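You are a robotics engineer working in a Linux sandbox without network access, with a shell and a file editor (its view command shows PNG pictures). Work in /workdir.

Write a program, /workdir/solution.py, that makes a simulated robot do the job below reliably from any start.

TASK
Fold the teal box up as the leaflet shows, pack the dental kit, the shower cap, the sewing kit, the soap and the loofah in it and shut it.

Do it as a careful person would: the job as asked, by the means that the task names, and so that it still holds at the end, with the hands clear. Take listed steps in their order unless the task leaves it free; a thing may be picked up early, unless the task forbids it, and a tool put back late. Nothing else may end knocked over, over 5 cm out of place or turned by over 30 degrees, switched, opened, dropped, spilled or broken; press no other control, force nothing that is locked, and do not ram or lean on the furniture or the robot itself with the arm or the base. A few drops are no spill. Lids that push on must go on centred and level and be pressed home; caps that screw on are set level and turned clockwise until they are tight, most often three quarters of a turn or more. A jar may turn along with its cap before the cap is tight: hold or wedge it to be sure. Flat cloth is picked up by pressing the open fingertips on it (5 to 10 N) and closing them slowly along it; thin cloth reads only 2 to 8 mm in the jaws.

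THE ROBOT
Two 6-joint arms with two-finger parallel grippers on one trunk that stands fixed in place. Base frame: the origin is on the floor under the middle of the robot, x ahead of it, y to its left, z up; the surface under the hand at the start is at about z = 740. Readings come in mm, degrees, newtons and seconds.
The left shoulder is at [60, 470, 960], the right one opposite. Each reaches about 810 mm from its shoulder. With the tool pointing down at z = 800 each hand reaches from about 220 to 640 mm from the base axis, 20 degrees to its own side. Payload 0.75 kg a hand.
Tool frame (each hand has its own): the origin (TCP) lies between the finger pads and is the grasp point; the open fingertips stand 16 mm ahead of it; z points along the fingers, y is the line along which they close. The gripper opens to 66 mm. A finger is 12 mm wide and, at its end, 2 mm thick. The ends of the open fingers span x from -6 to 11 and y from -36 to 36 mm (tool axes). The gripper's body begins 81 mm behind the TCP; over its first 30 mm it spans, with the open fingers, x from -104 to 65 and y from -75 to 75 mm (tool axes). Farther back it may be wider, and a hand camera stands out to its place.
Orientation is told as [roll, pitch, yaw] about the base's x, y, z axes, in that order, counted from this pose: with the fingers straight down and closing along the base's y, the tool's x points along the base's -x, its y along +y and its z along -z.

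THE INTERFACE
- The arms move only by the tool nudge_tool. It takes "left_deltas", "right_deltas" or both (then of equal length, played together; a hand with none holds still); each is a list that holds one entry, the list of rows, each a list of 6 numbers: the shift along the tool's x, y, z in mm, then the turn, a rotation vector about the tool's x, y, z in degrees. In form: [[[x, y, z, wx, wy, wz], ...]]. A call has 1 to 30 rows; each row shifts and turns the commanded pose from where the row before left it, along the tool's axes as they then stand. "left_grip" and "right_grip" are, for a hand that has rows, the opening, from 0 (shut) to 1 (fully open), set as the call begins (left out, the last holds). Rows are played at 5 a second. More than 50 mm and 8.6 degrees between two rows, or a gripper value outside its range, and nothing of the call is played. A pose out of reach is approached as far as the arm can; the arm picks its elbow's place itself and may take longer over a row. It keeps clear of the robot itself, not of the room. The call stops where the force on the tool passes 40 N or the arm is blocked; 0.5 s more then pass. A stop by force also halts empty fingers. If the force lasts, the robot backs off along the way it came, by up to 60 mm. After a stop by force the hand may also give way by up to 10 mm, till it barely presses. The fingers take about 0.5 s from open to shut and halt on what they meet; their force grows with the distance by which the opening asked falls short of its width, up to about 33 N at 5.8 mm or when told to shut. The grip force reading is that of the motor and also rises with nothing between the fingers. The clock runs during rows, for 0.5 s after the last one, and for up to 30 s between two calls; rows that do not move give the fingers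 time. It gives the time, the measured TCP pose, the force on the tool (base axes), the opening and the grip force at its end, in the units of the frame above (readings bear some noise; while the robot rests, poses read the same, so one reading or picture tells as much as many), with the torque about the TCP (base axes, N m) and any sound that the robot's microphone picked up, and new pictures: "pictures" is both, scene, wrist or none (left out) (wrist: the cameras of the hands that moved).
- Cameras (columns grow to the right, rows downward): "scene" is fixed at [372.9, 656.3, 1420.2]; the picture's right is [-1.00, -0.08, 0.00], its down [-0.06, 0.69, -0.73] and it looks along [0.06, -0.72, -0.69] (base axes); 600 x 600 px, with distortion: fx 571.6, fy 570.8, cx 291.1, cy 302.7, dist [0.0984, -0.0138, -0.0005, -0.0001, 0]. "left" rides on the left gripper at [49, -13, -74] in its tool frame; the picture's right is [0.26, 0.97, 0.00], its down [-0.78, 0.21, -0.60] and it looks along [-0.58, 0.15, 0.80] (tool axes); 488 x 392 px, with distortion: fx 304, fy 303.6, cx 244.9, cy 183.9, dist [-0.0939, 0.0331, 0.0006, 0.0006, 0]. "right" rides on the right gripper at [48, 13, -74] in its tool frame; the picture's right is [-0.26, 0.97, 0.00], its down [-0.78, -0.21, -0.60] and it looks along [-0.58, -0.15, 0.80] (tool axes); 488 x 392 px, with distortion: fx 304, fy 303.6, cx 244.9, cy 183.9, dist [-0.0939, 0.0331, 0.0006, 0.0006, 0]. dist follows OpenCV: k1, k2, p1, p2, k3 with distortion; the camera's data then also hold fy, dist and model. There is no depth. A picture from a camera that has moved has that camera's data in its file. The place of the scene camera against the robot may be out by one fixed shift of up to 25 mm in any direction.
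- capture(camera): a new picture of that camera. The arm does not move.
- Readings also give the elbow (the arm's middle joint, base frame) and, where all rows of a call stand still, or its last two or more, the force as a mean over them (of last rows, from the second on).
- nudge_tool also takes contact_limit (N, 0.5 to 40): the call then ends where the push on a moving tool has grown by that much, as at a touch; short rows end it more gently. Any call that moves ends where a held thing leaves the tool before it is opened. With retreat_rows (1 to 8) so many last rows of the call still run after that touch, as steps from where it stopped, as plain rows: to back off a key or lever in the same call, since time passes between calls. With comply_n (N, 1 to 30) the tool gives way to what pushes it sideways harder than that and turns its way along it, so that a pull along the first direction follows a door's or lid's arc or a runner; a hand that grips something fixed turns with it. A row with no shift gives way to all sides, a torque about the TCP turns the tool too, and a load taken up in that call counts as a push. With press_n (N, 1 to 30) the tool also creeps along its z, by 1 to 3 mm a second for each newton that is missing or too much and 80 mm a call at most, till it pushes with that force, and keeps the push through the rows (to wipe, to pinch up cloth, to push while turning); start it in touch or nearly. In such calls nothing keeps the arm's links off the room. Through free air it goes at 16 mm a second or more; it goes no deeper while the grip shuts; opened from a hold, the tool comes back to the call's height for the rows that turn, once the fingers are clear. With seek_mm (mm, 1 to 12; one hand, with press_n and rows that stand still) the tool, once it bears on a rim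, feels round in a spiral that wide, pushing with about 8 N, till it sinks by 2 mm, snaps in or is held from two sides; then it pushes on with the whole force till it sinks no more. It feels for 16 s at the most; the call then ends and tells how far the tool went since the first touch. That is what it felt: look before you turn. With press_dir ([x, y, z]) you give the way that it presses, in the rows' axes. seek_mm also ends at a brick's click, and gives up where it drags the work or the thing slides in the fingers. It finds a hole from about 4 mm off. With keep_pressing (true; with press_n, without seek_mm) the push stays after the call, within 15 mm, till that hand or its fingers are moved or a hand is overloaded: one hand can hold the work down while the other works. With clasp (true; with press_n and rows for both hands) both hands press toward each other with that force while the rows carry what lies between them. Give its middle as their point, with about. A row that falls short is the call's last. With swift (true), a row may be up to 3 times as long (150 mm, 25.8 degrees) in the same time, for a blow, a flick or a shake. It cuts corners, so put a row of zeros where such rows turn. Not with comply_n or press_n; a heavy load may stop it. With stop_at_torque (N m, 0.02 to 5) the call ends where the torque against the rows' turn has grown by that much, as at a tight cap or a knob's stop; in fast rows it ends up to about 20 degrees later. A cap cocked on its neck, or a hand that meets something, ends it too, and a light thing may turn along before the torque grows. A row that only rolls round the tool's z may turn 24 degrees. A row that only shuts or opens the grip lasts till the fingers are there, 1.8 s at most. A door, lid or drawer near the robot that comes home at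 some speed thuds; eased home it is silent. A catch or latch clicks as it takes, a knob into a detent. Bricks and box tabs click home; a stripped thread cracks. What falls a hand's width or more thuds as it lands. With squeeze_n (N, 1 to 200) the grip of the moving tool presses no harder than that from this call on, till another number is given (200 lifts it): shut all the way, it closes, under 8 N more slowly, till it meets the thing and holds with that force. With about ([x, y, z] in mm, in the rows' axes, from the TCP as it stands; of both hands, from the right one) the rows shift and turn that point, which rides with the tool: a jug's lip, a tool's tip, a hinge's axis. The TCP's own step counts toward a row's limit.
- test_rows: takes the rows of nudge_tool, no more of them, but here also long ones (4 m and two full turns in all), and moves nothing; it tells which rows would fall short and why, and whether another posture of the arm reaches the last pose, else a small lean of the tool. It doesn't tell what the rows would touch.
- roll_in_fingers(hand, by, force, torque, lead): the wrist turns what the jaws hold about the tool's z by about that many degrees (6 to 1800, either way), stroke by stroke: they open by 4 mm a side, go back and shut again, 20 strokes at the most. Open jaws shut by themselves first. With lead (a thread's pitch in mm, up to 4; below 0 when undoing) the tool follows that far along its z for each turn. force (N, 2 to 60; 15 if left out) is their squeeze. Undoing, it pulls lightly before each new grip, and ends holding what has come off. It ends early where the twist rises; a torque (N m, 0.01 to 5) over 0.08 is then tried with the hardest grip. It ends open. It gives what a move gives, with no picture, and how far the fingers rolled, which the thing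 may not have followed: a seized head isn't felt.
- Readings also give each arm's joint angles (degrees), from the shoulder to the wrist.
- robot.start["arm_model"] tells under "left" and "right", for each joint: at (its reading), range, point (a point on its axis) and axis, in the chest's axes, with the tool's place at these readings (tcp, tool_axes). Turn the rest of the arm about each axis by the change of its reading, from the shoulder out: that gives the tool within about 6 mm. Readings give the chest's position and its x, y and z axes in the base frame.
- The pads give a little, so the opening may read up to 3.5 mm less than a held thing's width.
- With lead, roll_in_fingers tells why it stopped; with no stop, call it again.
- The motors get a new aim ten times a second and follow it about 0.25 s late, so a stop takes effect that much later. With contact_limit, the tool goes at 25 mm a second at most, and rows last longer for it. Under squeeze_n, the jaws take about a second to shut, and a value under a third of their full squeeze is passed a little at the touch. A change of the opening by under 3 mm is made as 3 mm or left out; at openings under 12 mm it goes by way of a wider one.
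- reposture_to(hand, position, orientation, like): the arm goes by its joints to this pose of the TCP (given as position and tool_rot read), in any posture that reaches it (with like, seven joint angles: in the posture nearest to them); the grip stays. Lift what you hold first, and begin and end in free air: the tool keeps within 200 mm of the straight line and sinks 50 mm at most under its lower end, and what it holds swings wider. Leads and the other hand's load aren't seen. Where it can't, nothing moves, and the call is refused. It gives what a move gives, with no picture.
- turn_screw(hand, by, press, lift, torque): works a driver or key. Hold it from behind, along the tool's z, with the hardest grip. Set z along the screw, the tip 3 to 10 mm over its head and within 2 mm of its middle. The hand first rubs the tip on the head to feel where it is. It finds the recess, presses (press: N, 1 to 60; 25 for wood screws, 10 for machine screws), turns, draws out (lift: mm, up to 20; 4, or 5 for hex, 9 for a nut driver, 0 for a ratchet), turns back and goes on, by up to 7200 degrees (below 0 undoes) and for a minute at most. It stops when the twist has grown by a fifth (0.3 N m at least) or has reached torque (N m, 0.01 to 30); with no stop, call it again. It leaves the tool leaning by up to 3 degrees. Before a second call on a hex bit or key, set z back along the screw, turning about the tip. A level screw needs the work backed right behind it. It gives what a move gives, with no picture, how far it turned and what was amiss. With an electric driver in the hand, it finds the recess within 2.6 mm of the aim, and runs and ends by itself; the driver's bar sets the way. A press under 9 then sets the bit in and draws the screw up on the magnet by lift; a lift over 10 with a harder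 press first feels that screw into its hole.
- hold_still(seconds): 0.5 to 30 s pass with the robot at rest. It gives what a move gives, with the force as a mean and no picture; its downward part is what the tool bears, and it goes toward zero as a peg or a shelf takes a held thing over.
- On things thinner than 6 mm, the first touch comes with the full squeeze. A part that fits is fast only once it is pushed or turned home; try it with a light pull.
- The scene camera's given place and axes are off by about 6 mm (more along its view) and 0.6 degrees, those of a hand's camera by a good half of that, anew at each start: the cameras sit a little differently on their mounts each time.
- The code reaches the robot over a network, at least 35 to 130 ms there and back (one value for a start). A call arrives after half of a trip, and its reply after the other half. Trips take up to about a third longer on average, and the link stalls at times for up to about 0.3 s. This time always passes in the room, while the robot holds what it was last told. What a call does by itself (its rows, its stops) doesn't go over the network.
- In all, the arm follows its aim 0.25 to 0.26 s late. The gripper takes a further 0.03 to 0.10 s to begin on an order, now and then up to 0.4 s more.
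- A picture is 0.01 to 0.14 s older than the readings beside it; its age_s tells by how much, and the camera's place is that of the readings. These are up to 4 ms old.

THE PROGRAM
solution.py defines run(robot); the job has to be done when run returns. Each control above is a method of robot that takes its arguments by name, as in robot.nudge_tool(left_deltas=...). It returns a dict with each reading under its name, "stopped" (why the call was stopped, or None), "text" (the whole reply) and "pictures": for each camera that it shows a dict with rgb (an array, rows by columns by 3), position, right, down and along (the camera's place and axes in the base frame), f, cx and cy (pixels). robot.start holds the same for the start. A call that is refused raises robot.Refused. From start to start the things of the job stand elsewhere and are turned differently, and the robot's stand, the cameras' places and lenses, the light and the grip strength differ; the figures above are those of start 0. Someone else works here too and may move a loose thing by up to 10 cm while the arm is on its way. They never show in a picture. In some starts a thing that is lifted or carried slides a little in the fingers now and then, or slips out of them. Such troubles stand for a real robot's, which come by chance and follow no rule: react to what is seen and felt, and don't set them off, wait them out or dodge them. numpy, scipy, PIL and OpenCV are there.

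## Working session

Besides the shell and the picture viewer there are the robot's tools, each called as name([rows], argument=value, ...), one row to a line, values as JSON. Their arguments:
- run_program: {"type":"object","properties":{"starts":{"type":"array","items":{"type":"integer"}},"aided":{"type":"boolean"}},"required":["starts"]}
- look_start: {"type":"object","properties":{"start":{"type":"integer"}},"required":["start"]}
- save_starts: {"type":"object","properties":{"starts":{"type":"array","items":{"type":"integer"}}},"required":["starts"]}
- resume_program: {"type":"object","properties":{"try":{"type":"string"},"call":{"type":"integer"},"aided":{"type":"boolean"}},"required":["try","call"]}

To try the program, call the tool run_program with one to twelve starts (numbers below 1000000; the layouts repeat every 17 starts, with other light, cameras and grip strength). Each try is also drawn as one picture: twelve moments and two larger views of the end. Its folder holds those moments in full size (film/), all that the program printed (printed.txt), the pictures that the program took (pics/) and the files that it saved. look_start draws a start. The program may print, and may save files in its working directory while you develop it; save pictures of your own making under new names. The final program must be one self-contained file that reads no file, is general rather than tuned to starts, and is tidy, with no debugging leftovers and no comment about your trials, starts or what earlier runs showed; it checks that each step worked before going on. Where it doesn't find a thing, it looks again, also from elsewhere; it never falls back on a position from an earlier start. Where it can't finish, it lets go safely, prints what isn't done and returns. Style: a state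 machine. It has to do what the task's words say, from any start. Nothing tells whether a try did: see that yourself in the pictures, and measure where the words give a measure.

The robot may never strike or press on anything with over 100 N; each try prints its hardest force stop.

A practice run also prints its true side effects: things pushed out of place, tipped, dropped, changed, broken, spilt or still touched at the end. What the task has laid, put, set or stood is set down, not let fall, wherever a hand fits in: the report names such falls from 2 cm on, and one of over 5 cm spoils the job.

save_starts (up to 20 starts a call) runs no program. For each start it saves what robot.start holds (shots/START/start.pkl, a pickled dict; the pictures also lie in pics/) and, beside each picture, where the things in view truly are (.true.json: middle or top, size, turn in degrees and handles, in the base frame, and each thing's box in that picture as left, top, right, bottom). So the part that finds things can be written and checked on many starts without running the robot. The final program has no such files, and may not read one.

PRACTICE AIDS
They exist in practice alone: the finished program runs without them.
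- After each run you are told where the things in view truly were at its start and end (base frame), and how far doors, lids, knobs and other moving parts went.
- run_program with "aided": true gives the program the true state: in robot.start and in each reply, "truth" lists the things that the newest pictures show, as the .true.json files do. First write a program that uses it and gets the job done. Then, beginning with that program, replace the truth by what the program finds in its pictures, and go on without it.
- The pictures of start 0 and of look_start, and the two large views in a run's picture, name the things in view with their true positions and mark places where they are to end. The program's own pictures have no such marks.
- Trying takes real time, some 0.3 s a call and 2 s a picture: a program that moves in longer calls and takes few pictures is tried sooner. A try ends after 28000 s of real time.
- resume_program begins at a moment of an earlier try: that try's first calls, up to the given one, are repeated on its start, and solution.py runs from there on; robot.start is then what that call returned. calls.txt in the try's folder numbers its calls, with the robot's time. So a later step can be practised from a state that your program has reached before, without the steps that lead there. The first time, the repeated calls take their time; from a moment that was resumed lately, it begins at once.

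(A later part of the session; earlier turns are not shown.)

```bash
cd /workdir && cat src/p8_job.py
```

```text
# ------------------------------------------------------------------ the job

CARD_SQUEEZE, ITEM_SQUEEZE = 200, 10
GRIPPED = {'pinched': 8, 'gripped': 14}
SWERVES = np.array(sorted(range(-80, 81, 5), key=abs))
CLASP = 8
TRIES = 8
SLIPPED = 'the box has slipped from under the fingers'
OWN_SPACE = 620
MIDDLE = (380, 50)


class Job:
    """A state machine: each state does one thing, checks it and returns the next state."""

    def __init__(self, robot):
        self.hands, self.sight = Hands(robot), Sight()
        self.room = self.box = self.board = self.board_home = self.board_waits = None
        self.items, self.done, self.excused, self.tries = {}, set(), set(), Counter()
        self.step = self.plan = None
        self.doubted, self.piling = BOX.state(), False
        self.state = self.survey

    def run(self):
        while self.state:
            try:
                self.state = self.state()
            except Exception as trouble:
                self.state = self.recover(trouble)

    def attempt(self, what, most=TRIES):
        self.tries[what] += 1
        if self.tries[what] > most:
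            raise Hopeless(what + ' keeps failing')

    # -------------------------------------------------------------- knowing what is where

    def item_blocks(self, but=None):
        return [block for name, item in self.items.items() if name != but for block in item.shape.blocks(item.state)]

    def blocks(self, but=None):
        """All that a travelling hand has to keep clear of."""
        return self.room.fixtures + BOARD.blocks(self.board) + BOX.blocks(self.box) + self.item_blocks(but)

    def refresh_room(self):
        loose = [block for item in self.items.values() if item.state[2] < TABLE + 1 for block in item.shape.blocks(item.state)]
        self.room.board = [(stand(self.board) @ shift(z=15), np.array([90., 120, 15]))] + loose

    def floor_at(self, point, name):
        """The height of what an item at this point lies on."""
        packed = [item for other, item in self.items.items() if other != name and other in self.done and item.state[2] < TABLE + 4]
        under = [state[2] + shape.thick for shape, state in [(BOARD, self.board), (BOX, self.box)] + packed if shape.bears(state, point)]
        return max(under, default=TABLE)

    def tour(self, target, blocks, been, distances=(330, 420), peering=False):
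        """Pictures of a point from hand poses unlike those in been; peering ones look past the box, or steeply into it."""
        goals = {}
        for h in HANDS[::-1]:
            poses = self.hands.outlooks(h, target, distances)
            poses = poses[self.hands.room(h, poses, blocks, goals.get(OTHER[h])) > 35]
            if len(poses):
                q = ik(h, poses) * [1, 1, 1, 1, 1, .5]
                novelty = np.min([norm(q - p) for p in been[h]], 0) if been.setdefault(h, []) else 0
                score, cameras = novelty - 2 * self.hands.effort(h, poses), poses @ self.hands.mount[h]
                if peering:
                    score -= 150 * BOX.covers(BOX.frames(self.box), target + [0, 0, 15], cameras[:, :3, 3] - target)
                    score -= BOX.bears(self.box, target) * np.degrees(np.arccos(-cameras[:, 2, 2]))
                k = np.argmax(score)
                goals[h] = poses[k]
                been[h].append(q[k])
            else:
                goals[h] = self.hands.rest(h, blocks)
        self.hands.travel(goals, blocks, dict.fromkeys(goals, OPEN))
        return self.hands.capture(*goals)

    def bends(self, state):
        latched = state[BOX.index('front')] == 90 and (self.hands.clicks or 'tabs' in self.done)
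        return bends(state, TRAY * bool(latched) + ['back'] * bool('back' in self.done and state[4]))

    def check_box(self, views):
        """Whether these views agree that the box lies where it was seen last; one place is doubted only once."""
        state = self.sight.follow(BOX, views, self.box, 130, 30)[0]
        here, there = self.sight.agreement(BOX, views, [self.box, state])
        if offset(state, self.box) < 20 or there < here + max(.15 * abs(here), 15) or offset(self.doubted, self.box) < 10:
            return True
        self.doubted = self.box
        return False

    def watch_box(self, views, rivals=()):
        """Follows the box into these views, and tells whether it was seen; rivals are other shapes that it may have taken."""
        def likeliest(*places):
            states = [np.r_[place[:4], form[4:]] for form in (self.box, *rivals) for place in places]
            return states[np.argmax(self.sight.agreement(BOX, views, states) + 15 * (np.arange(len(states)) < len(places)))]

        state = likeliest(self.box)
        for _ in range(1 + bool(rivals)):
            state = likeliest(self.sight.follow(BOX, views, state, 130, 30, self.bends(state))[0], state)
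        state, _, points = self.sight.fit(BOX, views, state, BOX.modes(x=3, y=3, yaw=1) + self.bends(state), (12, 8, 5, 3, 3))
        if points > 65:
            self.place_box(state)
        return points > 65

    def place_box(self, state):
        """Notes a new state of the box; what is packed goes along."""
        for name, (shape, place) in self.items.items():
            if BOX.bears(self.box, place[:3]) and not BOARD.bears(self.board, place[:3]):
                self.items[name] = Item(shape, carried(place, self.box, state))
        self.box = state

    def imagine(self, box, board):
        """The job as it would be with the box and the board in these states."""
        then = copy.copy(self)
        then.board = board
        then.items = {name: Item(shape, carried(state, self.board, board) if BOARD.bears(self.board, state[:3]) else state)
                      for name, (shape, state) in self.items.items()}
        then.place_box(box)
        return then

    def look_at_box(self, point=(0, 0, 0), rivals=()):
        """Looks at a point in the frame of the box with all cameras and, if the box is not there, over the whole table."""
        lids = [BOX.blocks(np.r_[self.box[:4], form[4:]], set(BOX.names) - {'lid', 'flap'}) for form in rivals if form[BOX.index('lid')] > 5]
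        blocks, been = sum(lids, self.blocks()), {}
        views = self.tour(apply(stand(self.box), point), blocks, been) + self.hands.capture('scene')
        while not self.watch_box(views, rivals):
            self.attempt('finding the box')
            views = views[-3:] + self.tour(np.r_[MIDDLE, TABLE], blocks, been) + self.hands.capture('scene')
            found = [self.sight.find(BOX, views, np.r_[MIDDLE, TABLE, yaw, form[4:]], 350, 30, 18)[0]
                     for form in rockings(self.box) for yaw in range(0, 360, 60)]
            self.place_box(found[np.argmax(self.sight.agreement(BOX, views, found))])

    def watch_item(self, name, views, radius):
        """Follows an item into these views; tells whether it was seen."""
        shape, state = self.items[name]
        yaw, period = state[3], 90 if np.ptp(shape.size[:2]) < 5 else 180
        self.sight.screen = BOX.frames(self.box)
        for radius in (radius, 10):
            state, _, points = self.sight.follow(shape, views, state, radius, 90)
            state[2:4] = self.floor_at(state[:3], name), yaw + (state[3] - yaw + period / 2) % period - period / 2
        if points >= 14:
            self.items[name] = Item(shape, state)
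        return points >= 14

    def look_at_board(self, expected):
        """Follows the board, which has gone where most of the items on it have gone."""
        views = self.tour(np.r_[expected, TABLE], self.blocks(), {}, peering=True) + self.hands.capture('scene')
        before, borne = self.board, {name: item for name, item in self.items.items() if BOARD.bears(self.board, item.state[:3])}
        seen = [name for name in borne if self.watch_item(name, views, 160)]
        guesses = [carried(before, borne[name].state, self.items[name].state) for name in seen]
        if len(guesses) < 3:
            guesses.append(self.sight.follow(BOARD, views, np.r_[expected, self.board[2:]], 80, 20)[0])
        guess = np.median(guesses, 0) if len(guesses) > 2 else guesses[np.argmax(self.sight.agreement(BOARD, views, guesses))]
        self.board = self.sight.fit(BOARD, views, guess, BOARD.modes(x=5, y=5, yaw=3), (12, 8, 5, 3))[0]
        self.items.update({name: Item(shape, carried(state, before, self.board)) for name, (shape, state) in borne.items() if name not in seen})
        for name in self.unpacked():
            self.watch_item(name, views, 10)
        self.refresh_room()

    # -------------------------------------------------------------- states

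    def survey(self):
        """Finds leaflet, blank, board and items, and calibrates arms and cameras on the blank's outline."""
        self.attempt('the survey', 3)
        hands, sight = self.hands, self.sight
        views = hands.capture(*HANDS, 'scene') if self.tries['the survey'] > 1 else hands.views
        leaflet = sight.find_leaflet(views, np.array([650, 50, TABLE, -90]), 560, 90)[0]
        box = sight.find(BOX, views, BOX.state(x=MIDDLE[0], y=MIDDLE[1]), 330, 180, 22)[0]
        unknown = walls(np.eye(4), dict.fromkeys(range(-90, 91, 30), OWN_SPACE))
        blocks = leaflet_blocks(stand(leaflet), 40) + [(shift(z=TABLE), np.array([2000, 2000, 50]))] + unknown
        been = {}
        for y in (0, -200, 50, -330, -100):
            views = views + self.tour(apply(stand(box), (0, y, 0)), blocks, been, (260, 340, 420))
        views = [v for v in views if v.camera != 'scene'] + hands.capture('scene')
        box = sight.find(BOX, views, box, 130, 30, 14)[0]
        box, _, points = sight.fit(BOX, views, box, BOX.modes(x=30, y=30, yaw=5), (40, 30, 20, 14, 10, 7, 5, 3, 3), True)
        if points < 300:
            raise Failed('the blank is not clearly seen')
        for h, arm in hands.arm.items():
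            arm.offsets = sight.errors[h][6:]
            arm.aim, arm.last = arm.pose(), arm.q
        leaflet = sight.find_leaflet(views, leaflet, 45, 10)[0]
        kit = sight.find(ITEMS['dental kit'], views, BOARD.state(x=450, y=-50, z=TABLE + BOARD.thick), 500, 90, 14)[0]
        views += self.tour(kit[:3], blocks, been)
        self.box, self.board, self.items = box, BOARD.state(kit, z=TABLE), {name: Item(shape, kit) for name, shape in ITEMS.items()}
        for radius in (260, 10):
            unseen = [name for name in ITEMS if not self.watch_item(name, views, radius)]
            if unseen:
                raise Failed('not found: ' + ', '.join(unseen))
            x, y = np.mean([item.state[:2] for item in self.items.values()], 0)
            self.board = sight.follow(BOARD, views, BOARD.state(self.board, x=x, y=y), 60, 90)[0]
        self.board_home = self.board.copy()
        things = [shape.rim_points(shape.frames(state)) for shape, state in ((BOX, self.box), (BOARD, self.board))]
        desk = sight.find_desk(views, np.r_[(leaflet + box[:4])[:3] / 2, leaflet[3] + 90], things)
        self.room = Room(desk, leaflet, {h: arm.offsets for h, arm in hands.arm.items()})
        self.refresh_room()
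        return self.choose

    def choose(self):
        """Decides what comes next."""
        stages = [[name for name in stage if name not in self.done] for stage in STAGES]
        self.queue = [stage for stage in stages if stage] + [['shut']]
        if len(self.queue) > 1:
            return self.prepare
        if self.box[4]:
            return self.set_out
        if self.board_due():
            return self.put_board_back
        if self.unpacked():
            return self.pack
        return self.finish if 'shut' in self.done else self.prepare

    def unpacked(self):
        return [name for name in ITEMS if name not in self.done]

    def stowed(self, name):
        """Whether an item lies well in the box; after some tries, less will do."""
        return in_box(self.items[name], self.box, 12 if name in self.excused or self.tries['packing the ' + name] > 4 else 1)

    def board_due(self):
        """Whether the board has been moved for something that is done now."""
        return self.board_waits is not None and self.board_waits <= self.done

    def prepare(self):
        """Looks for a fold of the present stage that can be made where the box lies."""
        for name in self.queue[0]:
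            self.step = Step(name, self.box)
            self.step.vary(self.tries['getting to ' + name] // 2, self.tries[SLIPPED])
            self.plan = abs(self.step.before[4] - self.box[4]) < 15 and self.room.suits(self.step, stand(self.box))
            if self.plan:
                return self.inspect if name == 'shut' and 'inspection' not in self.done else self.fold
        return self.move_box

    def move_box(self):
        """Takes the box to a place where the next folds can be made."""
        self.attempt('moving the box for ' + self.queue[0][0], 7)
        steps, state = [], self.box
        for name in sum(self.queue, [])[:4]:
            steps.append(Step(name, state))
            state = steps[-1].after
        tilt = steps[0].before[4]
        later = list(itertools.takewhile(lambda step: bool(step.before[4]) == bool(tilt), steps[1:]))
        chart = Chart(self.room, BOX.state(self.box, tilt=max(tilt, self.box[4])))
        if self.bring_box(chart, self.room.ranked(self.room.workplaces(steps[0], chart), later, chart), tilt):
            return self.choose
        return self.make_room

    def set_out(self):
        """Lays the box down where items can be brought to it and, if it may be, where it can be shut."""
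        def serving(goals):
            useless = []
            for k in goals:
                x, y, yaw = row = chart.rows[k]
                if len(useless) < 25 and not any(norm((row - other) * [1, 1, 2]) < 50 for other in useless):
                    if self.imagine(BOX.state(self.box, x=x, y=y, yaw=yaw, tilt=0), board).next_item():
                        yield k
                    else:
                        useless.append(row)

        self.attempt('moving the box for packing', 9)
        chart, shut = Chart(self.room, self.box), Step('shut', self.box)
        board = self.board_home if self.board_due() else self.board
        level = self.room.roomy(tipping(self.box, 0)[:0:-3], chart)[0]
        if self.board_waits is not None:
            self.room.board += BOARD.blocks(self.board_home)
        fitting, values = self.room.roomy([shut.before], chart)
        fitting, values = (a[np.isin(fitting, level)][:4000] for a in (fitting, values))
        for name, weight in zip(self.unpacked(), (120, 40, 40, 40, 40)):
            values = values + weight * self.imagine(self.box, board).ease(name, places_of(chart.rows[fitting]))
        rated = sorted(zip(values, fitting), reverse=True)
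        goals = self.room.ranked(rated[:250], [shut], chart) + [k for _, k in rated[250:]]
        self.refresh_room()
        if self.bring_box(chart, serving(goals), 0) or self.box[4] and self.bring_box(chart, goals[:15] + list(level), 0):
< truncated lines 272-533 >
...20) or norm((self.items[name].state - state)[[0, 1, 3]]) > 10:
            self.tries['doubting the ' + name] += 1
            if self.tries['doubting the ' + name] % 2:
                return False
            self.items[name] = Item(shape, state)
        pose = stand(self.items[name].state) @ way.grip
        hands.go(hand, shift(z=28) @ pose, mm=9)
        arm.trim()
        hands.go(hand, pose, mm=8)
        if arm.error()[2] > 6:
            raise Failed('a finger stands on the ' + name)
        hands.stay(hand, 6, grip=0, squeeze_n=ITEM_SQUEEZE)
        if not -13 < arm.width - way.width < 5:
            raise Failed('the ' + name + ' is not between the jaws')
        arm.opening = way.width
        points = apply(inv(way.grip), outline_points(shape)[::2])
        hands.cargo[hand] = np.c_[points, np.full(len(points), 10)]
        hands.go(hand, shift(z=45) @ pose, mm=12)
        return True

    def put(self, name, way):
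        """Carries the held item to its goal or, failing that, back to where it was, and sets it down."""
        hands, hand = self.hands, way.hand
        shape, state = self.items[name]
        for goal in (way.goal, way.goal, stand(state)):
            pose = goal @ way.grip
            with contextlib.suppress(Blocked):
                if any(hands.cross({hand: shift(z=70) @ pose}, self.blocks(name), {}, wanted) for wanted in LEEWAYS):
                    if goal is not way.goal or not way.direct or self.check_box(hands.capture(hand, 'scene')):
                        break
            if not hands.laden(hand):
                break
        else:
            raise Failed('no free way for the ' + name)
        if not hands.laden(hand):
            self.items[name] = Item(shape, np.r_[hands.arm[hand].pose()[:2, 3], TABLE, state[3:]])
            raise Failed('the ' + name + ' has slipped out')
        self.items[name] = Item(shape, np.r_[goal[:3, 3], atand(goal[1, 0], goal[0, 0]), 0])
        hands.go(hand, shift(z=28) @ pose, mm=9)
        hands.arm[hand].trim()
        hands.go(hand, shift(z=-1) @ pose, mm=6)
        hands.stay(hand, 3, grip=way.width + PUT_PLAY)
        hands.cargo[hand] = np.zeros((0, 4))
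        hands.go(hand, shift(z=20) @ pose, shift(z=75) @ pose, mm=15)

    def seek(self, name):
        """Looks for an item where it was last, then from other places and ever farther round."""
        been, views = {}, []
        for radius in (120, 200, 400, 600):
            last = self.items[name].state[:3]
            target = last if radius < 300 else (last + self.box[:3]) / 2
            views = views[-3:-1] + self.tour(target, self.blocks(), been, peering=True) + self.hands.capture('scene')
            if BOX.bears(self.box, last):
                self.watch_box(views)
            elif not self.check_box(views):
                self.look_at_box()
            if self.watch_item(name, views, radius):
                return self.refresh_room()
        raise Hidden('the ' + name + ' is not to be seen')

    def stopovers(self, name):
        """Free places for an item on the table and on the board."""
        outline = outline_points(self.items[name].shape)
        table = places_of(grid(range(240, 600, 35), range(-400, 500, 35), range(0, 180, 30)))
        table = table[(gap((apply(table, outline), 0), self.blocks(name) + [DECK]) > 25) & (self.room.inside(apply(table, outline)).min(1) > 5)]
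        board = places_of(grid(range(-60, 61, 20), range(-90, 91, 30), range(0, 180, 30)))
        board = stand(self.board) @ shift(z=BOARD.thick - TABLE) @ board[(abs(apply(board, outline)[..., :2]) < BOARD.size[:2] / 2 + 8).all((1, 2))]
        return np.r_[table, board[gap((apply(board, outline), 0), self.item_blocks(name) + BOX.blocks(self.box)) > 12]]

    def finish(self):
        self.hands.travel({h: self.hands.rest(h, self.blocks()) for h in HANDS}, self.blocks())
        print('The box is folded, packed and shut.')

    def recover(self, trouble):
        """Gets the hands clear after a failure, and looks again."""
        print('Trouble:', trouble)
        self.tries['recovering'] += 1
        for hand in sorted(HANDS, key=lambda h: -self.hands.arm[h].pose()[2, 3]):
            self.withdraw(hand)
        if isinstance(trouble, Hopeless) or self.tries['recovering'] > 30:
            left = [name for name in sum(STAGES, []) + list(ITEMS) + ['shut'] if name not in self.done]
            print('Not done:', ', '.join(left + ['putting the board back'] * (self.board_waits is not None)))
            return None
        return self.uncover if isinstance(trouble, Hidden) else self.review if self.room else self.survey

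    def uncover(self):
        """Takes the box well away from its place, since it may hide an item."""
        self.attempt('finding an item', 3)
        chart = Chart(self.room, self.box)
        self.bring_box(chart, sorted(self.room.roomy([self.box], chart)[0], key=lambda k: abs(chart.far[k] - 200)), 0)
        for name in self.unpacked():
            self.seek(name)
        return self.choose

    def review(self):
        self.look_at_box(rivals=rockings(self.box))
        if self.board_waits is not None or self.unpacked():
            self.look_at_board(self.board[:2])
        return self.choose

    # -------------------------------------------------------------- handiwork

    def approach(self, goals, grips, work):
        """Takes hands to their goals; a hand without one gets out of the way of the other's work."""
        for hand, other in OTHER.items():
            if other not in goals:
                poses = np.r_[work, [goals[hand]]]
                if apart(arm_balls(hand, poses), arm_balls(other, self.hands.arm[other].aim)).min() < 90:
                    goals = {**goals, other: self.hands.rest(other, self.blocks())}
        self.hands.travel(goals, self.blocks(), {h: grips[h] for h in grips if h in goals})

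    def hold_down(self, hand, pose, press, tolerance):
        """Sets the shut fingers down, anew if they land too far to the box's front or back, and presses."""
        hands, arm = self.hands, self.hands.arm[hand]
        hands.go(hand, shift(z=9) @ pose, mm=8)
        arm.trim()
        hands.go(hand, pose, mm=8)
        for _ in range(4):
            if abs(arm.error() @ stand(self.box)[:3, 1]) > tolerance:
                arm.bias[:2] -= .7 * arm.error()[:2]
                hands.go(hand, shift(z=24) @ pose, pose, mm=8)
        hands.stay(hand, 3, load=(0, 0, -press, *MID))

    def perform(self, hand, stroke, place, press):
        """Plays a stroke while the other hand presses and pushes back; gives the angle that it gauged."""
        hands, other = self.hands, OTHER[hand]
        arm, frame, flip = hands.arm[hand], place @ stroke.frame, rot('z', stroke.flip)
        hold, goal, bias, reached = hands.arm[other].aim, arm.aim, arm.bias.copy(), None
        share, clicks = .45 if slippery(hold) else self.step.share, hands.clicks
        for m in stroke.moves:
            force, point = frame[:3, :3] @ m.force, apply(flip, m.point)
            goals = [frame @ M @ flip for M in m.poses] or [goal]
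            goal = goals[-1]
            for _ in range(4):
                if press:
                    press = max(press - max(hands.arm[other].force - 29, 0), 4)
                try:
                    if press and not hands.arm[other].load[2]:
                        hands.go(other, hold, least=2, load=(0, 0, -press, *MID))
                    path = [arm.aim]
                    for M in goals:
                        path += line(path[-1], M, m.mm, 8 if m.mm > 20 else 4, m.rows)
                    paths, loads = {hand: path[1:]}, {hand: (*force, *point)}
                    if press:
                        paths[other], loads[other] = [hold] * len(paths[hand]), (*-share * force[:2], -press, *MID)
                    if goals:
                        hands.move(paths, loads, {hand: m.grip}, squeeze_n=CARD_SQUEEZE if m.grip == 0 else None)
                    if m.duty != 'click' or hands.clicks > clicks:
                        break
                except Blocked as stop:
                    if 'left the tool' in str(stop) or other + ' hand' in str(stop):
                        goals, press = [goal], press and press - 4 * ('force' in str(stop))
                    elif m.force[2] < -8 or 'reach' in str(stop) and norm((arm.pose() - goal)[:3, 3]) < 12:
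                        goals = []
                    else:
                        raise
            u, _, w = apply(inv(frame) @ arm.pose(), point)
            off = (apply(arm.pose(), point) - apply(goal, point)) @ frame[:3, :3]
            if m.duty == 'feel':
                if abs(off[2]) > 6:
                    raise Failed('the table is not where it should be')
                frame = frame @ shift(z=off[2])
            elif m.duty == 'aim':
                arm.trim()
                bias = arm.bias.copy()
            elif m.duty == 'edge' and off[0] < -4:
                raise Failed('the finger has missed the edge')
            elif m.duty in ('squeeze', 'sunk') and (off[0] > 12 or hands.arm[other].error()[2] < -8):
                self.tries[SLIPPED] += 1
                raise Failed(SLIPPED)
            elif m.duty == 'squeeze':
                arm.trim()
            elif m.duty == 'sunk' and off[2] > 8:
                raise Failed('the flap stands on the wall')
            elif m.duty == 'stay low':
                arm.bias[2] -= np.clip(off[2] - .5, 0, 5)
            elif m.duty == 'rise':
                arm.bias = bias
            elif m.duty in GRIPPED and not .8 < arm.width < GRIPPED[m.duty]:
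                raise Failed('the card is not between the jaws')
            elif m.duty == 'gauge':
                reached = atand(w - 1.5, u) % 360 + 2
            elif m.duty == 'release':
                self.let_go(other)
                press = 0
        return reached

    def let_go(self, hand):
        """Lifts a hand that presses on something."""
        arm = self.hands.arm[hand]
        if apply(arm.aim, MID)[2] < TABLE + WALL_TOP + 15:
            self.hands.stay(hand, 2, load=NO_LOAD)
            backs = shift(z=np.array([-45, -32, -20, -8]) * (apply(arm.aim, MID)[2] > TABLE + WALL_TOP - 15))
            paths = shift(z=np.array([8, 65])) @ arm.aim @ backs[:, None]
            path = paths[np.argmax(np.minimum(reach(hand, paths, arm.offsets).min(1), ENOUGH))]
            self.hands.go(hand, shift(z=8) @ arm.aim, *path, mm=20, least=0)

    def withdraw(self, hand, top=0):
        """Sets down what a hand holds, opens it a little and lifts it clear, also of work that reaches up to this top."""
        arm = self.hands.arm[hand]
        if self.hands.laden(hand):
            height = apply(arm.pose(), self.hands.cargo[hand][:, :3])[:, 2].min() - TABLE - 12
            with contextlib.suppress(Blocked):
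                self.hands.go(hand, shift(z=-height) @ arm.pose(), mm=6, contact_limit=20)
        with contextlib.suppress(Blocked):
            self.hands.go(hand, arm.pose(), least=3, load=NO_LOAD, grip=min(OPEN, arm.width + 14))
        self.hands.cargo[hand] = np.zeros((0, 4))
        try:
            rise = max(TABLE + max(top, 95) + 35 - arm.aim[2, 3], 20)
            ways = grid((0, -.4, .4), (0, -.4, .4), (1, .6))[:, None] * np.linspace(0, rise, 6)[1:, None]
            paths = shift(*np.moveaxis(ways, -1, 0)) @ arm.aim
            room = self.hands.room(hand, paths, [], self.hands.arm[OTHER[hand]].pose(), 0).min(1)
            self.hands.go(hand, paths[np.argmax(np.minimum(room, 4)), -1], mm=15)
            self.hands.settle(hand)
        except Blocked as stop:
            print('The', hand, 'hand is held up:', stop)

    def pinch_along(self, hand, path, states):
        """Pinches a wall of the box at the first pose, takes it along the others through these states and lets go."""
        hands = self.hands
        self.approach({hand: path[0] @ shift(z=-55)}, {hand: 36}, path)
        if not self.check_box(hands.capture(hand, 'scene')):
            raise Failed('the box has moved')
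        hands.go(hand, path[0], mm=12)
        hands.stay(hand, 3, grip=0, squeeze_n=CARD_SQUEEZE)
        if not .8 < hands.arm[hand].width < 12:
            raise Failed('the wall is not between the jaws')
        try:
            hands.go(hand, *shift(z=2) @ path[1:], path[-1], mm=20, deg=5)
        finally:
            state = states[np.argmin([norm(untwist(inv(M) @ hands.arm[hand].pose())) for M in path])]
            self.place_box(min(rockings(state), key=lambda form: abs(form[4] - state[4])))
        hands.stay(hand, 2, grip=30)
        hands.go(hand, path[-1] @ shift(z=-60))

    def set_down(self, hand, pose, press):
        hands, arm = self.hands, self.hands.arm[hand]
        hands.go(hand, shift(z=30) @ pose, mm=9)
        arm.trim()
        hands.go(hand, pose, mm=7)
        hands.stay(hand, 3, load=(0, 0, -press, *MID))
        if arm.error()[2] > 5 + 4 * slippery(pose):
            self.room.missteps += 1
            raise Failed('the fingers stand on something')

    def slide_along(self, paths, press, push, most=15):
        """Sets shut fingers down, takes them along their paths with these forces and makes up for so much lag at the most.

        Two hands clasp what lies between them.
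        """
        def play(rows, push, **pace):
            hands.lead({h: shift(*11 * inward[h][rows].T) @ paths[h][rows] for h in paths},
                       {h: (*(push * way + CLASP * inward[h][rows[-1]])[:2], -press, *MID) for h in paths}, **pace)

        hands, arms = self.hands, [self.hands.arm[h] for h in paths]
        tips = {h: apply(path, [MID])[:, 0] * [1, 1, 0] for h, path in paths.items()}
        middle = np.mean([*tips.values()], 0)
        way, inward = unit(middle[-1] - middle[0]), {h: unit(middle - tips[h]) for h in paths}
        self.approach({h: shift(z=55) @ path[0] for h, path in paths.items()}, dict.fromkeys(paths, 0), np.concatenate([*paths.values()]))
        for h, path in paths.items():
            self.set_down(h, path[0], press)
        for _ in range(3):
            k = np.argmin(norm(middle[:-1] - np.mean([apply(arm.aim, MID) for arm in arms], 0)))
            with contextlib.suppress(Blocked):
                if len(arms) == 2:
                    play([k], 0, least=10)
                play([k + 1], push, mm=6)
                play(range(k + 1, len(middle)), push)
                lag = np.mean([arm.error() for arm in arms], 0)
                for arm in arms:
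                    arm.bias[:2] -= np.clip(lag if len(arms) == 2 else min(lag @ way, 0) * way, -most, most)[:2]
                play([-1], push, least=3)
                break
        for arm in arms:
            arm.bias = np.zeros(3)
        hands.lead({h: [shift(*-9 * inward[h][-1]) @ hands.arm[h].pose()] for h in paths}, dict.fromkeys(paths, (0, 0, -press, *MID)), least=4)
        for h in paths:
            self.let_go(h)


def run(robot):
    Job(robot).run()
```

```bash
cd /workdir && ls runs/111_start207 && wc -l runs/111_start207/calls.txt && cut -c1-220 runs/111_start207/calls.txt | sed -n 1,140p
```

```text
calls.txt
film
film.png
pics
printed.txt
solution.py
878 runs/111_start207/calls.txt
1 3.1 s nudge_tool
2 3.8 s reposture_to
3 4.6 s reposture_to
4 4.6 s capture
5 4.7 s capture
6 9.0 s nudge_tool
7 11.8 s nudge_tool
8 11.8 s capture
9 11.8 s capture
10 15.3 s nudge_tool
11 15.3 s capture
12 15.4 s capture
13 19.1 s nudge_tool
14 23.1 s nudge_tool
15 23.1 s capture
16 23.2 s capture
17 25.9 s nudge_tool
18 25.9 s capture
19 25.9 s capture
20 26.0 s capture
21 31.1 s nudge_tool
22 31.1 s capture
23 31.2 s capture
24 59.4 s nudge_tool
25 59.5 s capture
26 59.5 s capture
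27 59.6 s capture
28 60.9 s nudge_tool
29 61.9 s nudge_tool
30 63.0 s nudge_tool
31 63.1 s capture
32 63.9 s nudge_tool
33 65.2 s nudge_tool
34 66.6 s nudge_tool
35 67.5 s nudge_tool
36 69.3 s nudge_tool
37 70.5 s nudge_tool
38 71.6 s nudge_tool
39 72.8 s nudge_tool
40 74.4 s nudge_tool
41 78.2 s nudge_tool
42 79.5 s nudge_tool
43 81.4 s nudge_tool
44 82.7 s nudge_tool
45 84.1 s nudge_tool
46 85.0 s nudge_tool
47 87.6 s nudge_tool
48 89.7 s nudge_tool
49 90.9 s nudge_tool
50 91.8 s nudge_tool
51 93.2 s nudge_tool
52 95.7 s nudge_tool
53 96.5 s reposture_to
54 97.3 s reposture_to
55 97.3 s capture
56 97.3 s capture
57 97.4 s capture
58 126.6 s nudge_tool
59 126.7 s capture
60 126.7 s capture
61 128.4 s nudge_tool
62 129.8 s nudge_tool
63 132.1 s nudge_tool
64 133.3 s nudge_tool
65 134.4 s nudge_tool
66 139.7 s nudge_tool
67 139.7 s capture
68 139.8 s capture
69 139.8 s capture
70 151.2 s nudge_tool
71 151.2 s capture
72 151.3 s capture
73 151.3 s capture
74 152.7 s nudge_tool
75 153.7 s nudge_tool
76 154.8 s nudge_tool
77 154.8 s capture
78 155.6 s nudge_tool
79 157.0 s nudge_tool
80 158.4 s nudge_tool
81 159.3 s nudge_tool
82 161.3 s nudge_tool
83 162.4 s nudge_tool
84 163.6 s nudge_tool
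85 164.7 s nudge_tool
86 166.1 s nudge_tool
87 167.0 s nudge_tool
88 168.0 s nudge_tool
89 170.8 s nudge_tool
90 172.1 s nudge_tool
91 173.9 s nudge_tool
92 175.3 s nudge_tool
93 176.5 s nudge_tool
94 179.0 s nudge_tool
95 181.2 s nudge_tool
96 182.3 s nudge_tool
97 183.3 s nudge_tool
98 184.6 s nudge_tool
99 186.5 s nudge_tool
100 187.2 s reposture_to
101 188.0 s reposture_to
102 188.1 s capture
103 188.1 s capture
104 188.2 s capture
105 199.7 s nudge_tool
106 199.7 s capture
107 199.7 s capture
108 199.8 s capture
109 201.2 s nudge_tool
110 202.1 s nudge_tool
111 203.3 s nudge_tool
112 203.3 s capture
113 204.1 s nudge_tool
114 205.4 s nudge_tool
115 206.8 s nudge_tool
116 207.8 s nudge_tool
117 209.7 s nudge_tool
118 211.1 s nudge_tool
119 212.2 s nudge_tool
120 213.2 s nudge_tool
121 214.5 s nudge_tool
122 218.3 s nudge_tool
123 219.8 s nudge_tool
124 221.5 s nudge_tool
125 222.9 s nudge_tool
126 224.2 s nudge_tool
127 226.8 s nudge_tool
128 229.0 s nudge_tool
129 230.1 s nudge_tool
130 231.1 s nudge_tool
131 232.4 s nudge_tool
132 234.3 s nudge_tool
133 234.3 s capture
134 234.3 s capture
135 234.4 s capture
136 260.1 s nudge_tool
137 260.1 s capture
138 260.2 s capture
139 261.9 s nudge_tool
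140 263.2 s nudge_tool
```

```bash
cd /workdir && awk 'NR>140 && NR<520' runs/111_start207/calls.txt | awk '{printf "%s:%s:%s ", $1,$2,substr($4,1,1)} NR%14==0{print ""}'; echo; ls runs/111_start207/pics | grep png | tr '\n' ' ' | cut -c1-3000; cat rb.py
```

```text
141:264.3:n 142:266.4:n 143:267.5:n 144:269.1:n 145:269.2:c 146:269.2:c 147:269.3:c 148:279.2:n 149:279.9:n 150:280.0:c 151:280.0:c 152:280.1:c 153:281.5:n 154:282.4:n 
155:283.6:n 156:283.6:c 157:284.4:n 158:285.8:n 159:286.9:n 160:288.5:n 161:295.1:n 162:296.2:n 163:298.4:n 164:301.0:n 165:302.1:n 166:303.3:n 167:304.2:n 168:305.6:n 
169:307.8:n 170:307.9:c 171:307.9:c 172:308.0:c 173:319.4:n 174:320.2:n 175:323.1:n 176:323.2:c 177:323.2:c 178:323.3:c 179:324.7:n 180:325.6:n 181:326.6:n 182:327.8:n 
183:328.9:n 184:330.2:n 185:332.7:n 186:333.5:r 187:336.0:n 188:337.9:n 189:338.7:r 190:338.7:c 191:338.8:c 192:338.8:c 193:341.9:n 194:342.7:r 195:342.7:c 196:342.8:c 
197:342.8:c 198:352.2:n 199:355.2:n 200:355.2:c 201:355.2:c 202:355.3:c 203:356.7:n 204:357.7:n 205:358.8:n 206:358.9:c 207:359.7:n 208:360.8:n 209:362.0:n 210:363.9:n 
211:370.5:n 212:371.7:n 213:373.8:n 214:376.4:n 215:378.4:n 216:379.6:n 217:380.5:n 218:381.9:n 219:383.5:n 220:384.9:n 221:384.9:c 222:385.0:c 223:385.0:c 224:396.4:n 
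225:400.4:n 226:400.4:c 227:400.5:c 228:400.6:c 229:402.0:n 230:402.9:n 231:404.1:n 232:404.1:c 233:404.9:n 234:406.1:n 235:407.2:n 236:408.8:n 237:415.4:n 238:416.5:n 
239:418.7:n 240:421.2:n 241:422.4:n 242:423.5:n 243:424.5:n 244:425.9:n 245:428.1:n 246:430.5:n 247:430.6:c 248:430.6:c 249:430.6:c 250:449.5:n 251:449.6:c 252:449.6:c 
253:451.3:n 254:452.7:n 255:456.6:n 256:458.2:n 257:459.4:n 258:461.2:n 259:461.2:c 260:461.3:c 261:461.4:c 262:466.1:n 263:466.1:c 264:466.2:c 265:466.2:c 266:467.6:n 
267:468.6:n 268:469.7:n 269:469.7:c 270:470.5:n 271:471.7:n 272:472.8:n 273:474.2:n 274:480.8:n 275:481.9:n 276:484.1:n 277:487.0:n 278:488.5:n 279:489.7:n 280:490.6:n 
281:492.0:n 282:494.0:n 283:494.1:c 284:494.1:c 285:494.2:c 286:500.5:n 287:503.0:n 288:503.8:r 289:503.8:c 290:503.9:c 291:503.9:c 292:505.3:n 293:506.3:n 294:507.4:n 
295:507.4:c 296:508.2:n 297:509.6:n 298:510.9:n 299:511.9:n 300:513.9:n 301:515.0:n 302:516.2:n 303:517.1:n 304:518.5:n 305:520.9:n 306:523.2:n 307:525.8:n 308:526.9:n 
309:529.1:n 310:530.2:n 311:531.6:n 312:534.2:n 313:535.5:n 314:536.9:n 315:538.0:n 316:539.4:n 317:541.4:n 318:541.6:c 319:541.7:c 320:541.7:c 321:546.9:n 322:546.9:c 
323:547.0:c 324:547.0:c 325:548.4:n 326:549.4:n 327:550.5:n 328:550.6:c 329:551.4:n 330:552.5:n 331:554.1:n 332:557.5:n 333:558.8:n 334:560.0:n 335:561.3:n 336:562.6:n 
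337:564.1:n 338:565.7:n 339:567.8:n 340:568.7:n 341:569.9:n 342:571.9:n 343:573.6:n 344:575.4:n 345:576.5:n 346:579.5:n 347:582.5:n 348:583.4:n 349:584.6:n 350:586.3:n 
351:587.3:n 352:588.6:n 353:591.9:n 354:592.6:r 355:593.4:r 356:593.4:c 357:593.5:c 358:593.5:c 359:598.5:n 360:598.5:c 361:598.6:c 362:598.8:c 363:599.6:n 364:600.7:n 
365:601.9:n 366:603.2:n 367:604.6:n 368:605.5:n 369:606.5:n 370:608.9:n 371:609.0:c 372:609.0:c 373:609.1:c 374:636.0:n 375:636.1:c 376:636.1:c 377:637.8:n 378:639.2:n 
379:642.3:n 380:643.5:n 381:644.6:n 382:646.5:n 383:647.9:n 384:647.9:c 385:648.0:c 386:648.0:c 387:655.2:n 388:655.2:c 389:655.3:c 390:655.4:c 391:656.7:n 392:657.7:n 
393:658.9:n 394:658.9:c 395:659.7:n 396:661.2:n 397:662.6:n 398:663.8:n 399:665.3:n 400:667.2:n 401:668.9:n 402:670.7:n 403:672.2:n 404:674.4:n 405:676.6:n 406:678.3:n 
407:679.5:n 408:680.7:n 409:681.6:n 410:683.0:n 411:685.2:n 412:685.2:c 413:685.3:c 414:685.4:c 415:720.9:n 416:721.0:c 417:721.0:c 418:722.7:n 419:724.1:n 420:727.0:n 
421:729.0:n 422:730.2:n 423:732.8:n 424:732.9:c 425:732.9:c 426:733.0:c 427:746.0:n 428:746.0:c 429:746.1:c 430:746.1:c 431:747.5:n 432:748.7:n 433:749.9:n 434:749.9:c 
435:750.7:n 436:752.0:n 437:753.4:n 438:754.4:n 439:756.1:n 440:757.3:n 441:758.4:n 442:759.4:n 443:760.7:n 444:764.3:n 445:765.8:n 446:767.1:n 447:768.6:n 448:769.7:n 
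449:772.3:n 450:774.5:n 451:775.6:n 452:776.6:n 453:778.0:n 454:780.9:n 455:780.9:c 456:781.0:c 457:781.0:c 458:796.2:n 459:798.5:n 460:801.1:n 461:801.1:c 462:801.2:c 
463:801.2:c 464:802.6:n 465:803.6:n 466:804.7:n 467:804.8:c 468:805.6:n 469:806.9:n 470:808.3:n 471:809.2:n 472:811.2:n 473:812.4:n 474:813.5:n 475:814.6:n 476:815.9:n 
477:819.6:n 478:820.9:n 479:822.3:n 480:823.6:n 481:825.0:n 482:827.6:n 483:829.7:n 484:830.9:n 485:831.8:n 486:833.2:n 487:834.4:n 488:835.3:n 489:836.1:r 490:837.2:n 
491:838.0:n 492:839.9:n 493:840.6:r 494:841.9:n 495:843.1:n 496:844.0:n 497:845.2:n 498:846.1:n 499:847.2:n 500:848.4:n 501:849.3:n 502:850.5:n 503:851.5:n 504:852.4:r 
505:853.2:n 506:854.4:n 507:855.4:n 508:856.7:n 509:857.7:n 510:858.7:n 511:859.9:n 512:860.8:n 513:862.0:n 514:862.9:n 515:863.8:r 516:864.7:n 517:865.8:n 518:866.8:n 
519:868.0:n 
000_left.png 000_right.png 000_scene.png 004_right.png 005_left.png 009_right.png 010_left.png 013_right.png 014_left.png 018_right.png 019_left.png 021_right.png 022_left.png 023_scene.png 026_right.png 027_left.png 030_left.png 031_right.png 032_scene.png 036_left.png 066_right.png 067_left.png 068_scene.png 071_left.png 072_scene.png 080_right.png 081_left.png 082_scene.png 085_right.png 086_left.png 087_scene.png 091_right.png 119_right.png 120_left.png 121_scene.png 124_right.png 125_left.png 126_scene.png 130_right.png 153_right.png 154_left.png 155_scene.png 158_left.png 159_scene.png 166_right.png 167_left.png 168_scene.png 171_left.png 172_right.png 173_scene.png 177_left.png 192_right.png 193_left.png 194_scene.png 198_left.png 199_right.png 200_scene.png 212_right.png 213_left.png 214_scene.png 217_right.png 218_left.png 219_scene.png 222_left.png 223_right.png 224_scene.png 228_left.png 244_right.png 245_left.png 246_scene.png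 249_left.png 250_right.png 251_scene.png 255_left.png 271_right.png 272_left.png 273_scene.png 275_left.png 276_scene.png 283_right.png 284_left.png 285_scene.png 287_left.png 288_right.png 289_scene.png 293_left.png 308_right.png 309_left.png 310_scene.png 314_right.png 315_left.png 316_scene.png 320_right.png 344_right.png 345_left.png 346_scene.png 348_right.png 349_left.png 350_scene.png 354_right.png 383_right.png 384_left.png 385_scene.png 387_left.png 388_scene.png 389_left.png 398_right.png 399_left.png 400_scene.png 402_left.png 403_scene.png 411_right.png 412_left.png 413_scene.png 415_right.png 416_left.png 417_scene.png 421_right.png 439_right.png 440_left.png 441_scene.png 443_left.png 444_scene.png 451_right.png 452_left.png 453_scene.png 455_left.png 456_right.png 457_scene.png 461_left.png 482_right.png 483_left.png 484_scene.png 488_right.png 489_left.png 490_scene.png 494_right.png 560_right.png 561_left.png 562_scene.png 564_right.png 565_left.png 566_scene.png 570_right.png 571_left.png 572_scene.png 576_right.png 602_right.png 603_left.png 604_scene.png 606_right.png 607_left.png 608_scene.png 636_right.png 637_left.png 638_scene.png 641_right.png 642_left.png 643_scene.png 652_right.png 653_left.png 654_scene.png 656_right.png 657_left.png 658_scene.png 666_right.png 667_left.png 668_scene.png 670_right.png 671_left.png 672_scene.png 675_right.png 676_left.png 677_scene.png 681_right.png 694_right.png 695_left.png 696_scene.png 699_left.png 700_right.png 701_scene.png 705_left.png 725_right.png 726_left.png 727_scene.png 729_left.png 730_scene.png 738_right.png 739_left.png 740_scene.png 743_right.png 744_left.png 745_scene.png 747_right.png 754_right.png 755_scene.png 761_right.png 762_left.png 763_scene.png 765_right.png 766_left.png 767_scene.png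 769_right.png 775_right.png 776_scene.png 782_right.png 783_left.png 784_scene.png 787_right.png 788_left.png 789_scene.png 792_right.png 798_right.png 799_scene.png 805_right.png 806_left.png 807_scene.png 809_right.png 810_left.png 811_scene.p
"""rebuild the surveyed job of a clean run from its pictures"""
from devjob import *
import glob
class R: pass
class Run:
    def __init__(s, run):
        s.P = '/workdir/runs/%s/pics/' % run; n = int(run.split('start')[1])
        r = R(); r.start = pickle.load(open('/workdir/shots/%d/start.pkl' % (n if os.path.exists('/workdir/shots/%d' % n) else n % 17), 'rb')); s.j = j = Job(r)
        s.names = sorted((f.split('/')[-1][:-4] for f in glob.glob(s.P + '*.png')), key=lambda f: int(f.split('_')[0]))
        j.hands.views = [s.view(f) for f in s.names[:3]]
        hand = [f for f in s.names[3:] if 'scene' not in f]; tours = iter(zip(hand[::2], hand[1::2]))
        j.tour = lambda *a, **k: [s.view(f) for f in next(tours)]
        j.hands.capture = lambda *a: [s.view(next(f for f in s.names[3:] if 'scene' in f))]
        j.survey(); del j.tour, j.hands.capture
        s.calls = [l.split() for l in open(s.P + '../calls.txt')]; caps = [c for c in s.calls if c[3] == 'capture']
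        s.when = {f: (int(c[0]), float(c[1])) for f, c in zip(s.names[3:], caps)}
    def view(s, f):
        d = json.load(open(s.P + f + '.json')); d['rgb'] = cv2.imread(s.P + f + '.png')[..., ::-1]; c = f.split('_')[1]
        if c == 'scene': return View(c, d)
        a = R(); a.reported = rigid(d['position'], np.column_stack([d[k] for k in ('right', 'down', 'along')])) @ inv(s.j.hands.mount[c]); a.q = ik(c, a.reported)
        return View(c, d, a)
```

```bash
cd /workdir && sed -n 1,200p src/p1_geometry.py | grep -n "" | sed -n 95,200p
```

```text
95:
96:def twist(v):
97:    """The pose made of a shift and a rotation vector."""
98:    return rigid(v[:3], Rotation.from_rotvec(v[3:6], degrees=True).as_matrix())
99:
100:
101:def untwist(M):
102:    return np.r_[M[:3, 3], Rotation.from_matrix(M[:3, :3]).as_rotvec(degrees=True)]
103:
104:
105:def apply(M, points):
106:    """Points taken through a pose, or through each of an array of poses."""
107:    return np.asarray(points, float) @ np.swapaxes(M[..., :3, :3], -1, -2) + (M[..., None, :3, 3] if M.ndim > 2 else M[:3, 3])
108:
109:
110:def line(A, B, mm=25., deg=6., least=1):
111:    """Poses from A (left out) to B in equal steps."""
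112:    d = untwist(inv(A) @ B)
113:    n = max(least, int(np.ceil(max(norm(d[:3]) / mm, norm(d[3:]) / deg) - 1e-9)))
114:    return [A @ twist(d * (i + 1) / n) for i in range(n)]
115:
116:
117:def gap(balls, blocks):
118:    """The least distance between balls (centres, radii) and blocks (pose, half sizes)."""
119:    centres, radii = balls
120:    least = np.full(centres.shape[:-2], 99.)
121:    for pose, half in blocks:
122:        d = abs((centres - pose[:3, 3]) @ pose[:3, :3]) - half
123:        deepest = np.maximum(np.maximum(d[..., 0], d[..., 1]), d[..., 2])
124:        least = np.minimum(least, (np.where(deepest < 0, deepest, norm(np.maximum(d, 0))) - radii).min(-1))
125:    return least
126:
127:
128:# ------------------------------------------------------------------ the arms
129:
130:SHOULDER = {'left': np.array([60., 470, 960]), 'right': np.array([60., -470, 960])}
131:UPPER_ARM, FOREARM, HAND, ELBOW_SET = 305.9, 300.0, 199.7, 11.3
132:TIP, OPEN = 16.0, 66.0
133:DOWN = np.diag([-1., 1., -1., 1.])
134:DECK = (shift(-328, 0, 336), np.array([500., 1000, 500]))
135:COLUMN = (shift(z=500), np.array([80., 80, 500]))
136:BODY = [DECK] + [(shift(*at[:2], 900), np.array([110., 110, 250])) for at in SHOULDER.values()]
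137:TABLE_TOP = (shift(z=TABLE - 500), np.array([2000., 2000, 500]))
138:
139:
140:def mirrored(balls, middle):
141:    return np.r_[balls, np.multiply(balls, [1, -1, 1, 1]), middle].astype(float)
142:
143:
144:# Balls (x, y, z, radius in the tool frame) over the hull that the robot keeps clear of itself.
145:HULL = mirrored([[0, 35, 3, 11], [15, 55, -13, 0], [24, 56, -45, 5], [-25, 55, -39, 3], [27, 69, -77, 0], [-17, 69, -74, 5],
146:                 [-3, 73, -91, 8], [0, 28, -90, 8], [0, 42, -35, 12], [54, 21, -84, 6]],
147:                [[-96, 0, -115, 21], [-60, 0, -125, 14], [-25, 0, -141, 11], [0, 0, -125, 20], [2, 0, -166, 34], [1, 0, -206, 30]])
148:
149:
150:def hand_balls(opening):
151:    """Balls over the hand itself at this opening."""
152:    w = opening / 2
153:    return mirrored([[0, w + 2, 7, 7], [0, w + 4, -12, 11], [0, w + 8, -35, 17], [0, w + 12, -58, 23], [0, 60, -90, 17],
154:                     [0, 28, -92, 18], [46, 13, -88, 19]],
155:                    [[-86, 0, -120, 28], [-45, 0, -125, 22], [0, 0, -125, 38], [0, 0, -165, 36], [0, 0, -205, 42]])
156:
157:
158:def placed(balls, M):
159:    return apply(M, balls[:, :3]), balls[:, 3]
160:
161:
162:def solve(hand, M):
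163:    """Joint angles, elbow and wrist for tool poses."""
164:    wrist = M[..., :3, 3] - HAND * M[..., :3, 2]
165:    w = wrist - SHOULDER[hand]
166:    head = np.arctan2(w[..., 1], w[..., 0])
167:    bend = np.arccos(np.clip((norm(w) ** 2 - UPPER_ARM ** 2 - FOREARM ** 2) / (2 * UPPER_ARM * FOREARM), -1, 1))
168:    up = np.arctan2(norm(w[..., :2]), w[..., 2]) - np.arctan2(FOREARM * np.sin(bend), UPPER_ARM + FOREARM * np.cos(bend))
169:    c, s = np.cos(head)[..., None], np.sin(head)[..., None]
170:    elbow = SHOULDER[hand] + UPPER_ARM * np.concatenate([np.sin(up)[..., None] * c, np.sin(up)[..., None] * s, np.cos(up)[..., None]], -1)
171:    out, Y = c * M[..., 0, :3] + s * M[..., 1, :3], c * M[..., 1, :3] - s * M[..., 0, :3]
172:    c, s = np.cos(up + bend)[..., None], np.sin(up + bend)[..., None]
173:    X, Z = c * out - s * M[..., 2, :3], s * out + c * M[..., 2, :3]
174:    q = np.stack([head, up, bend, np.arctan2(Y[..., 2], X[..., 2]), np.arccos(np.clip(Z[..., 2], -1, 1)), np.arctan2(Z[..., 1], -Z[..., 0])], -1)
175:    return np.degrees(q) + [0, -ELBOW_SET, ELBOW_SET, 0, 0, 0], elbow, wrist
176:
177:
178:def ik(hand, M):
179:    return solve(hand, M)[0]
180:
181:
182:def links(hand, q):
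183:    """The frames of waist, elbow, forearm, wrist and tool at these joint angles."""
184:    q = np.moveaxis(np.asarray(q, float), -1, 0)
185:    waist = shift(*SHOULDER[hand]) @ rot('z', q[0])
186:    elbow = waist @ rot('y', q[1] + ELBOW_SET) @ shift(z=UPPER_ARM)
187:    fore = elbow @ rot('y', q[2] - ELBOW_SET) @ shift(z=FOREARM) @ rot('z', q[3])
188:    wrist = fore @ rot('y', q[4])
189:    return waist, elbow, fore, wrist, wrist @ rot('z', q[5]) @ shift(z=HAND)
190:
191:
192:def fk(hand, q):
193:    return links(hand, q)[-1]
194:
195:
196:def arm_balls(hand, M, balls=HULL):
197:    """Balls over hand, forearm and upper arm."""
198:    _, elbow, wrist = solve(hand, M)
199:    t = np.arange(1, 7)[:, None] / 6
200:    fore = wrist[..., None, :] + t * (elbow - wrist)[..., None, :]
```

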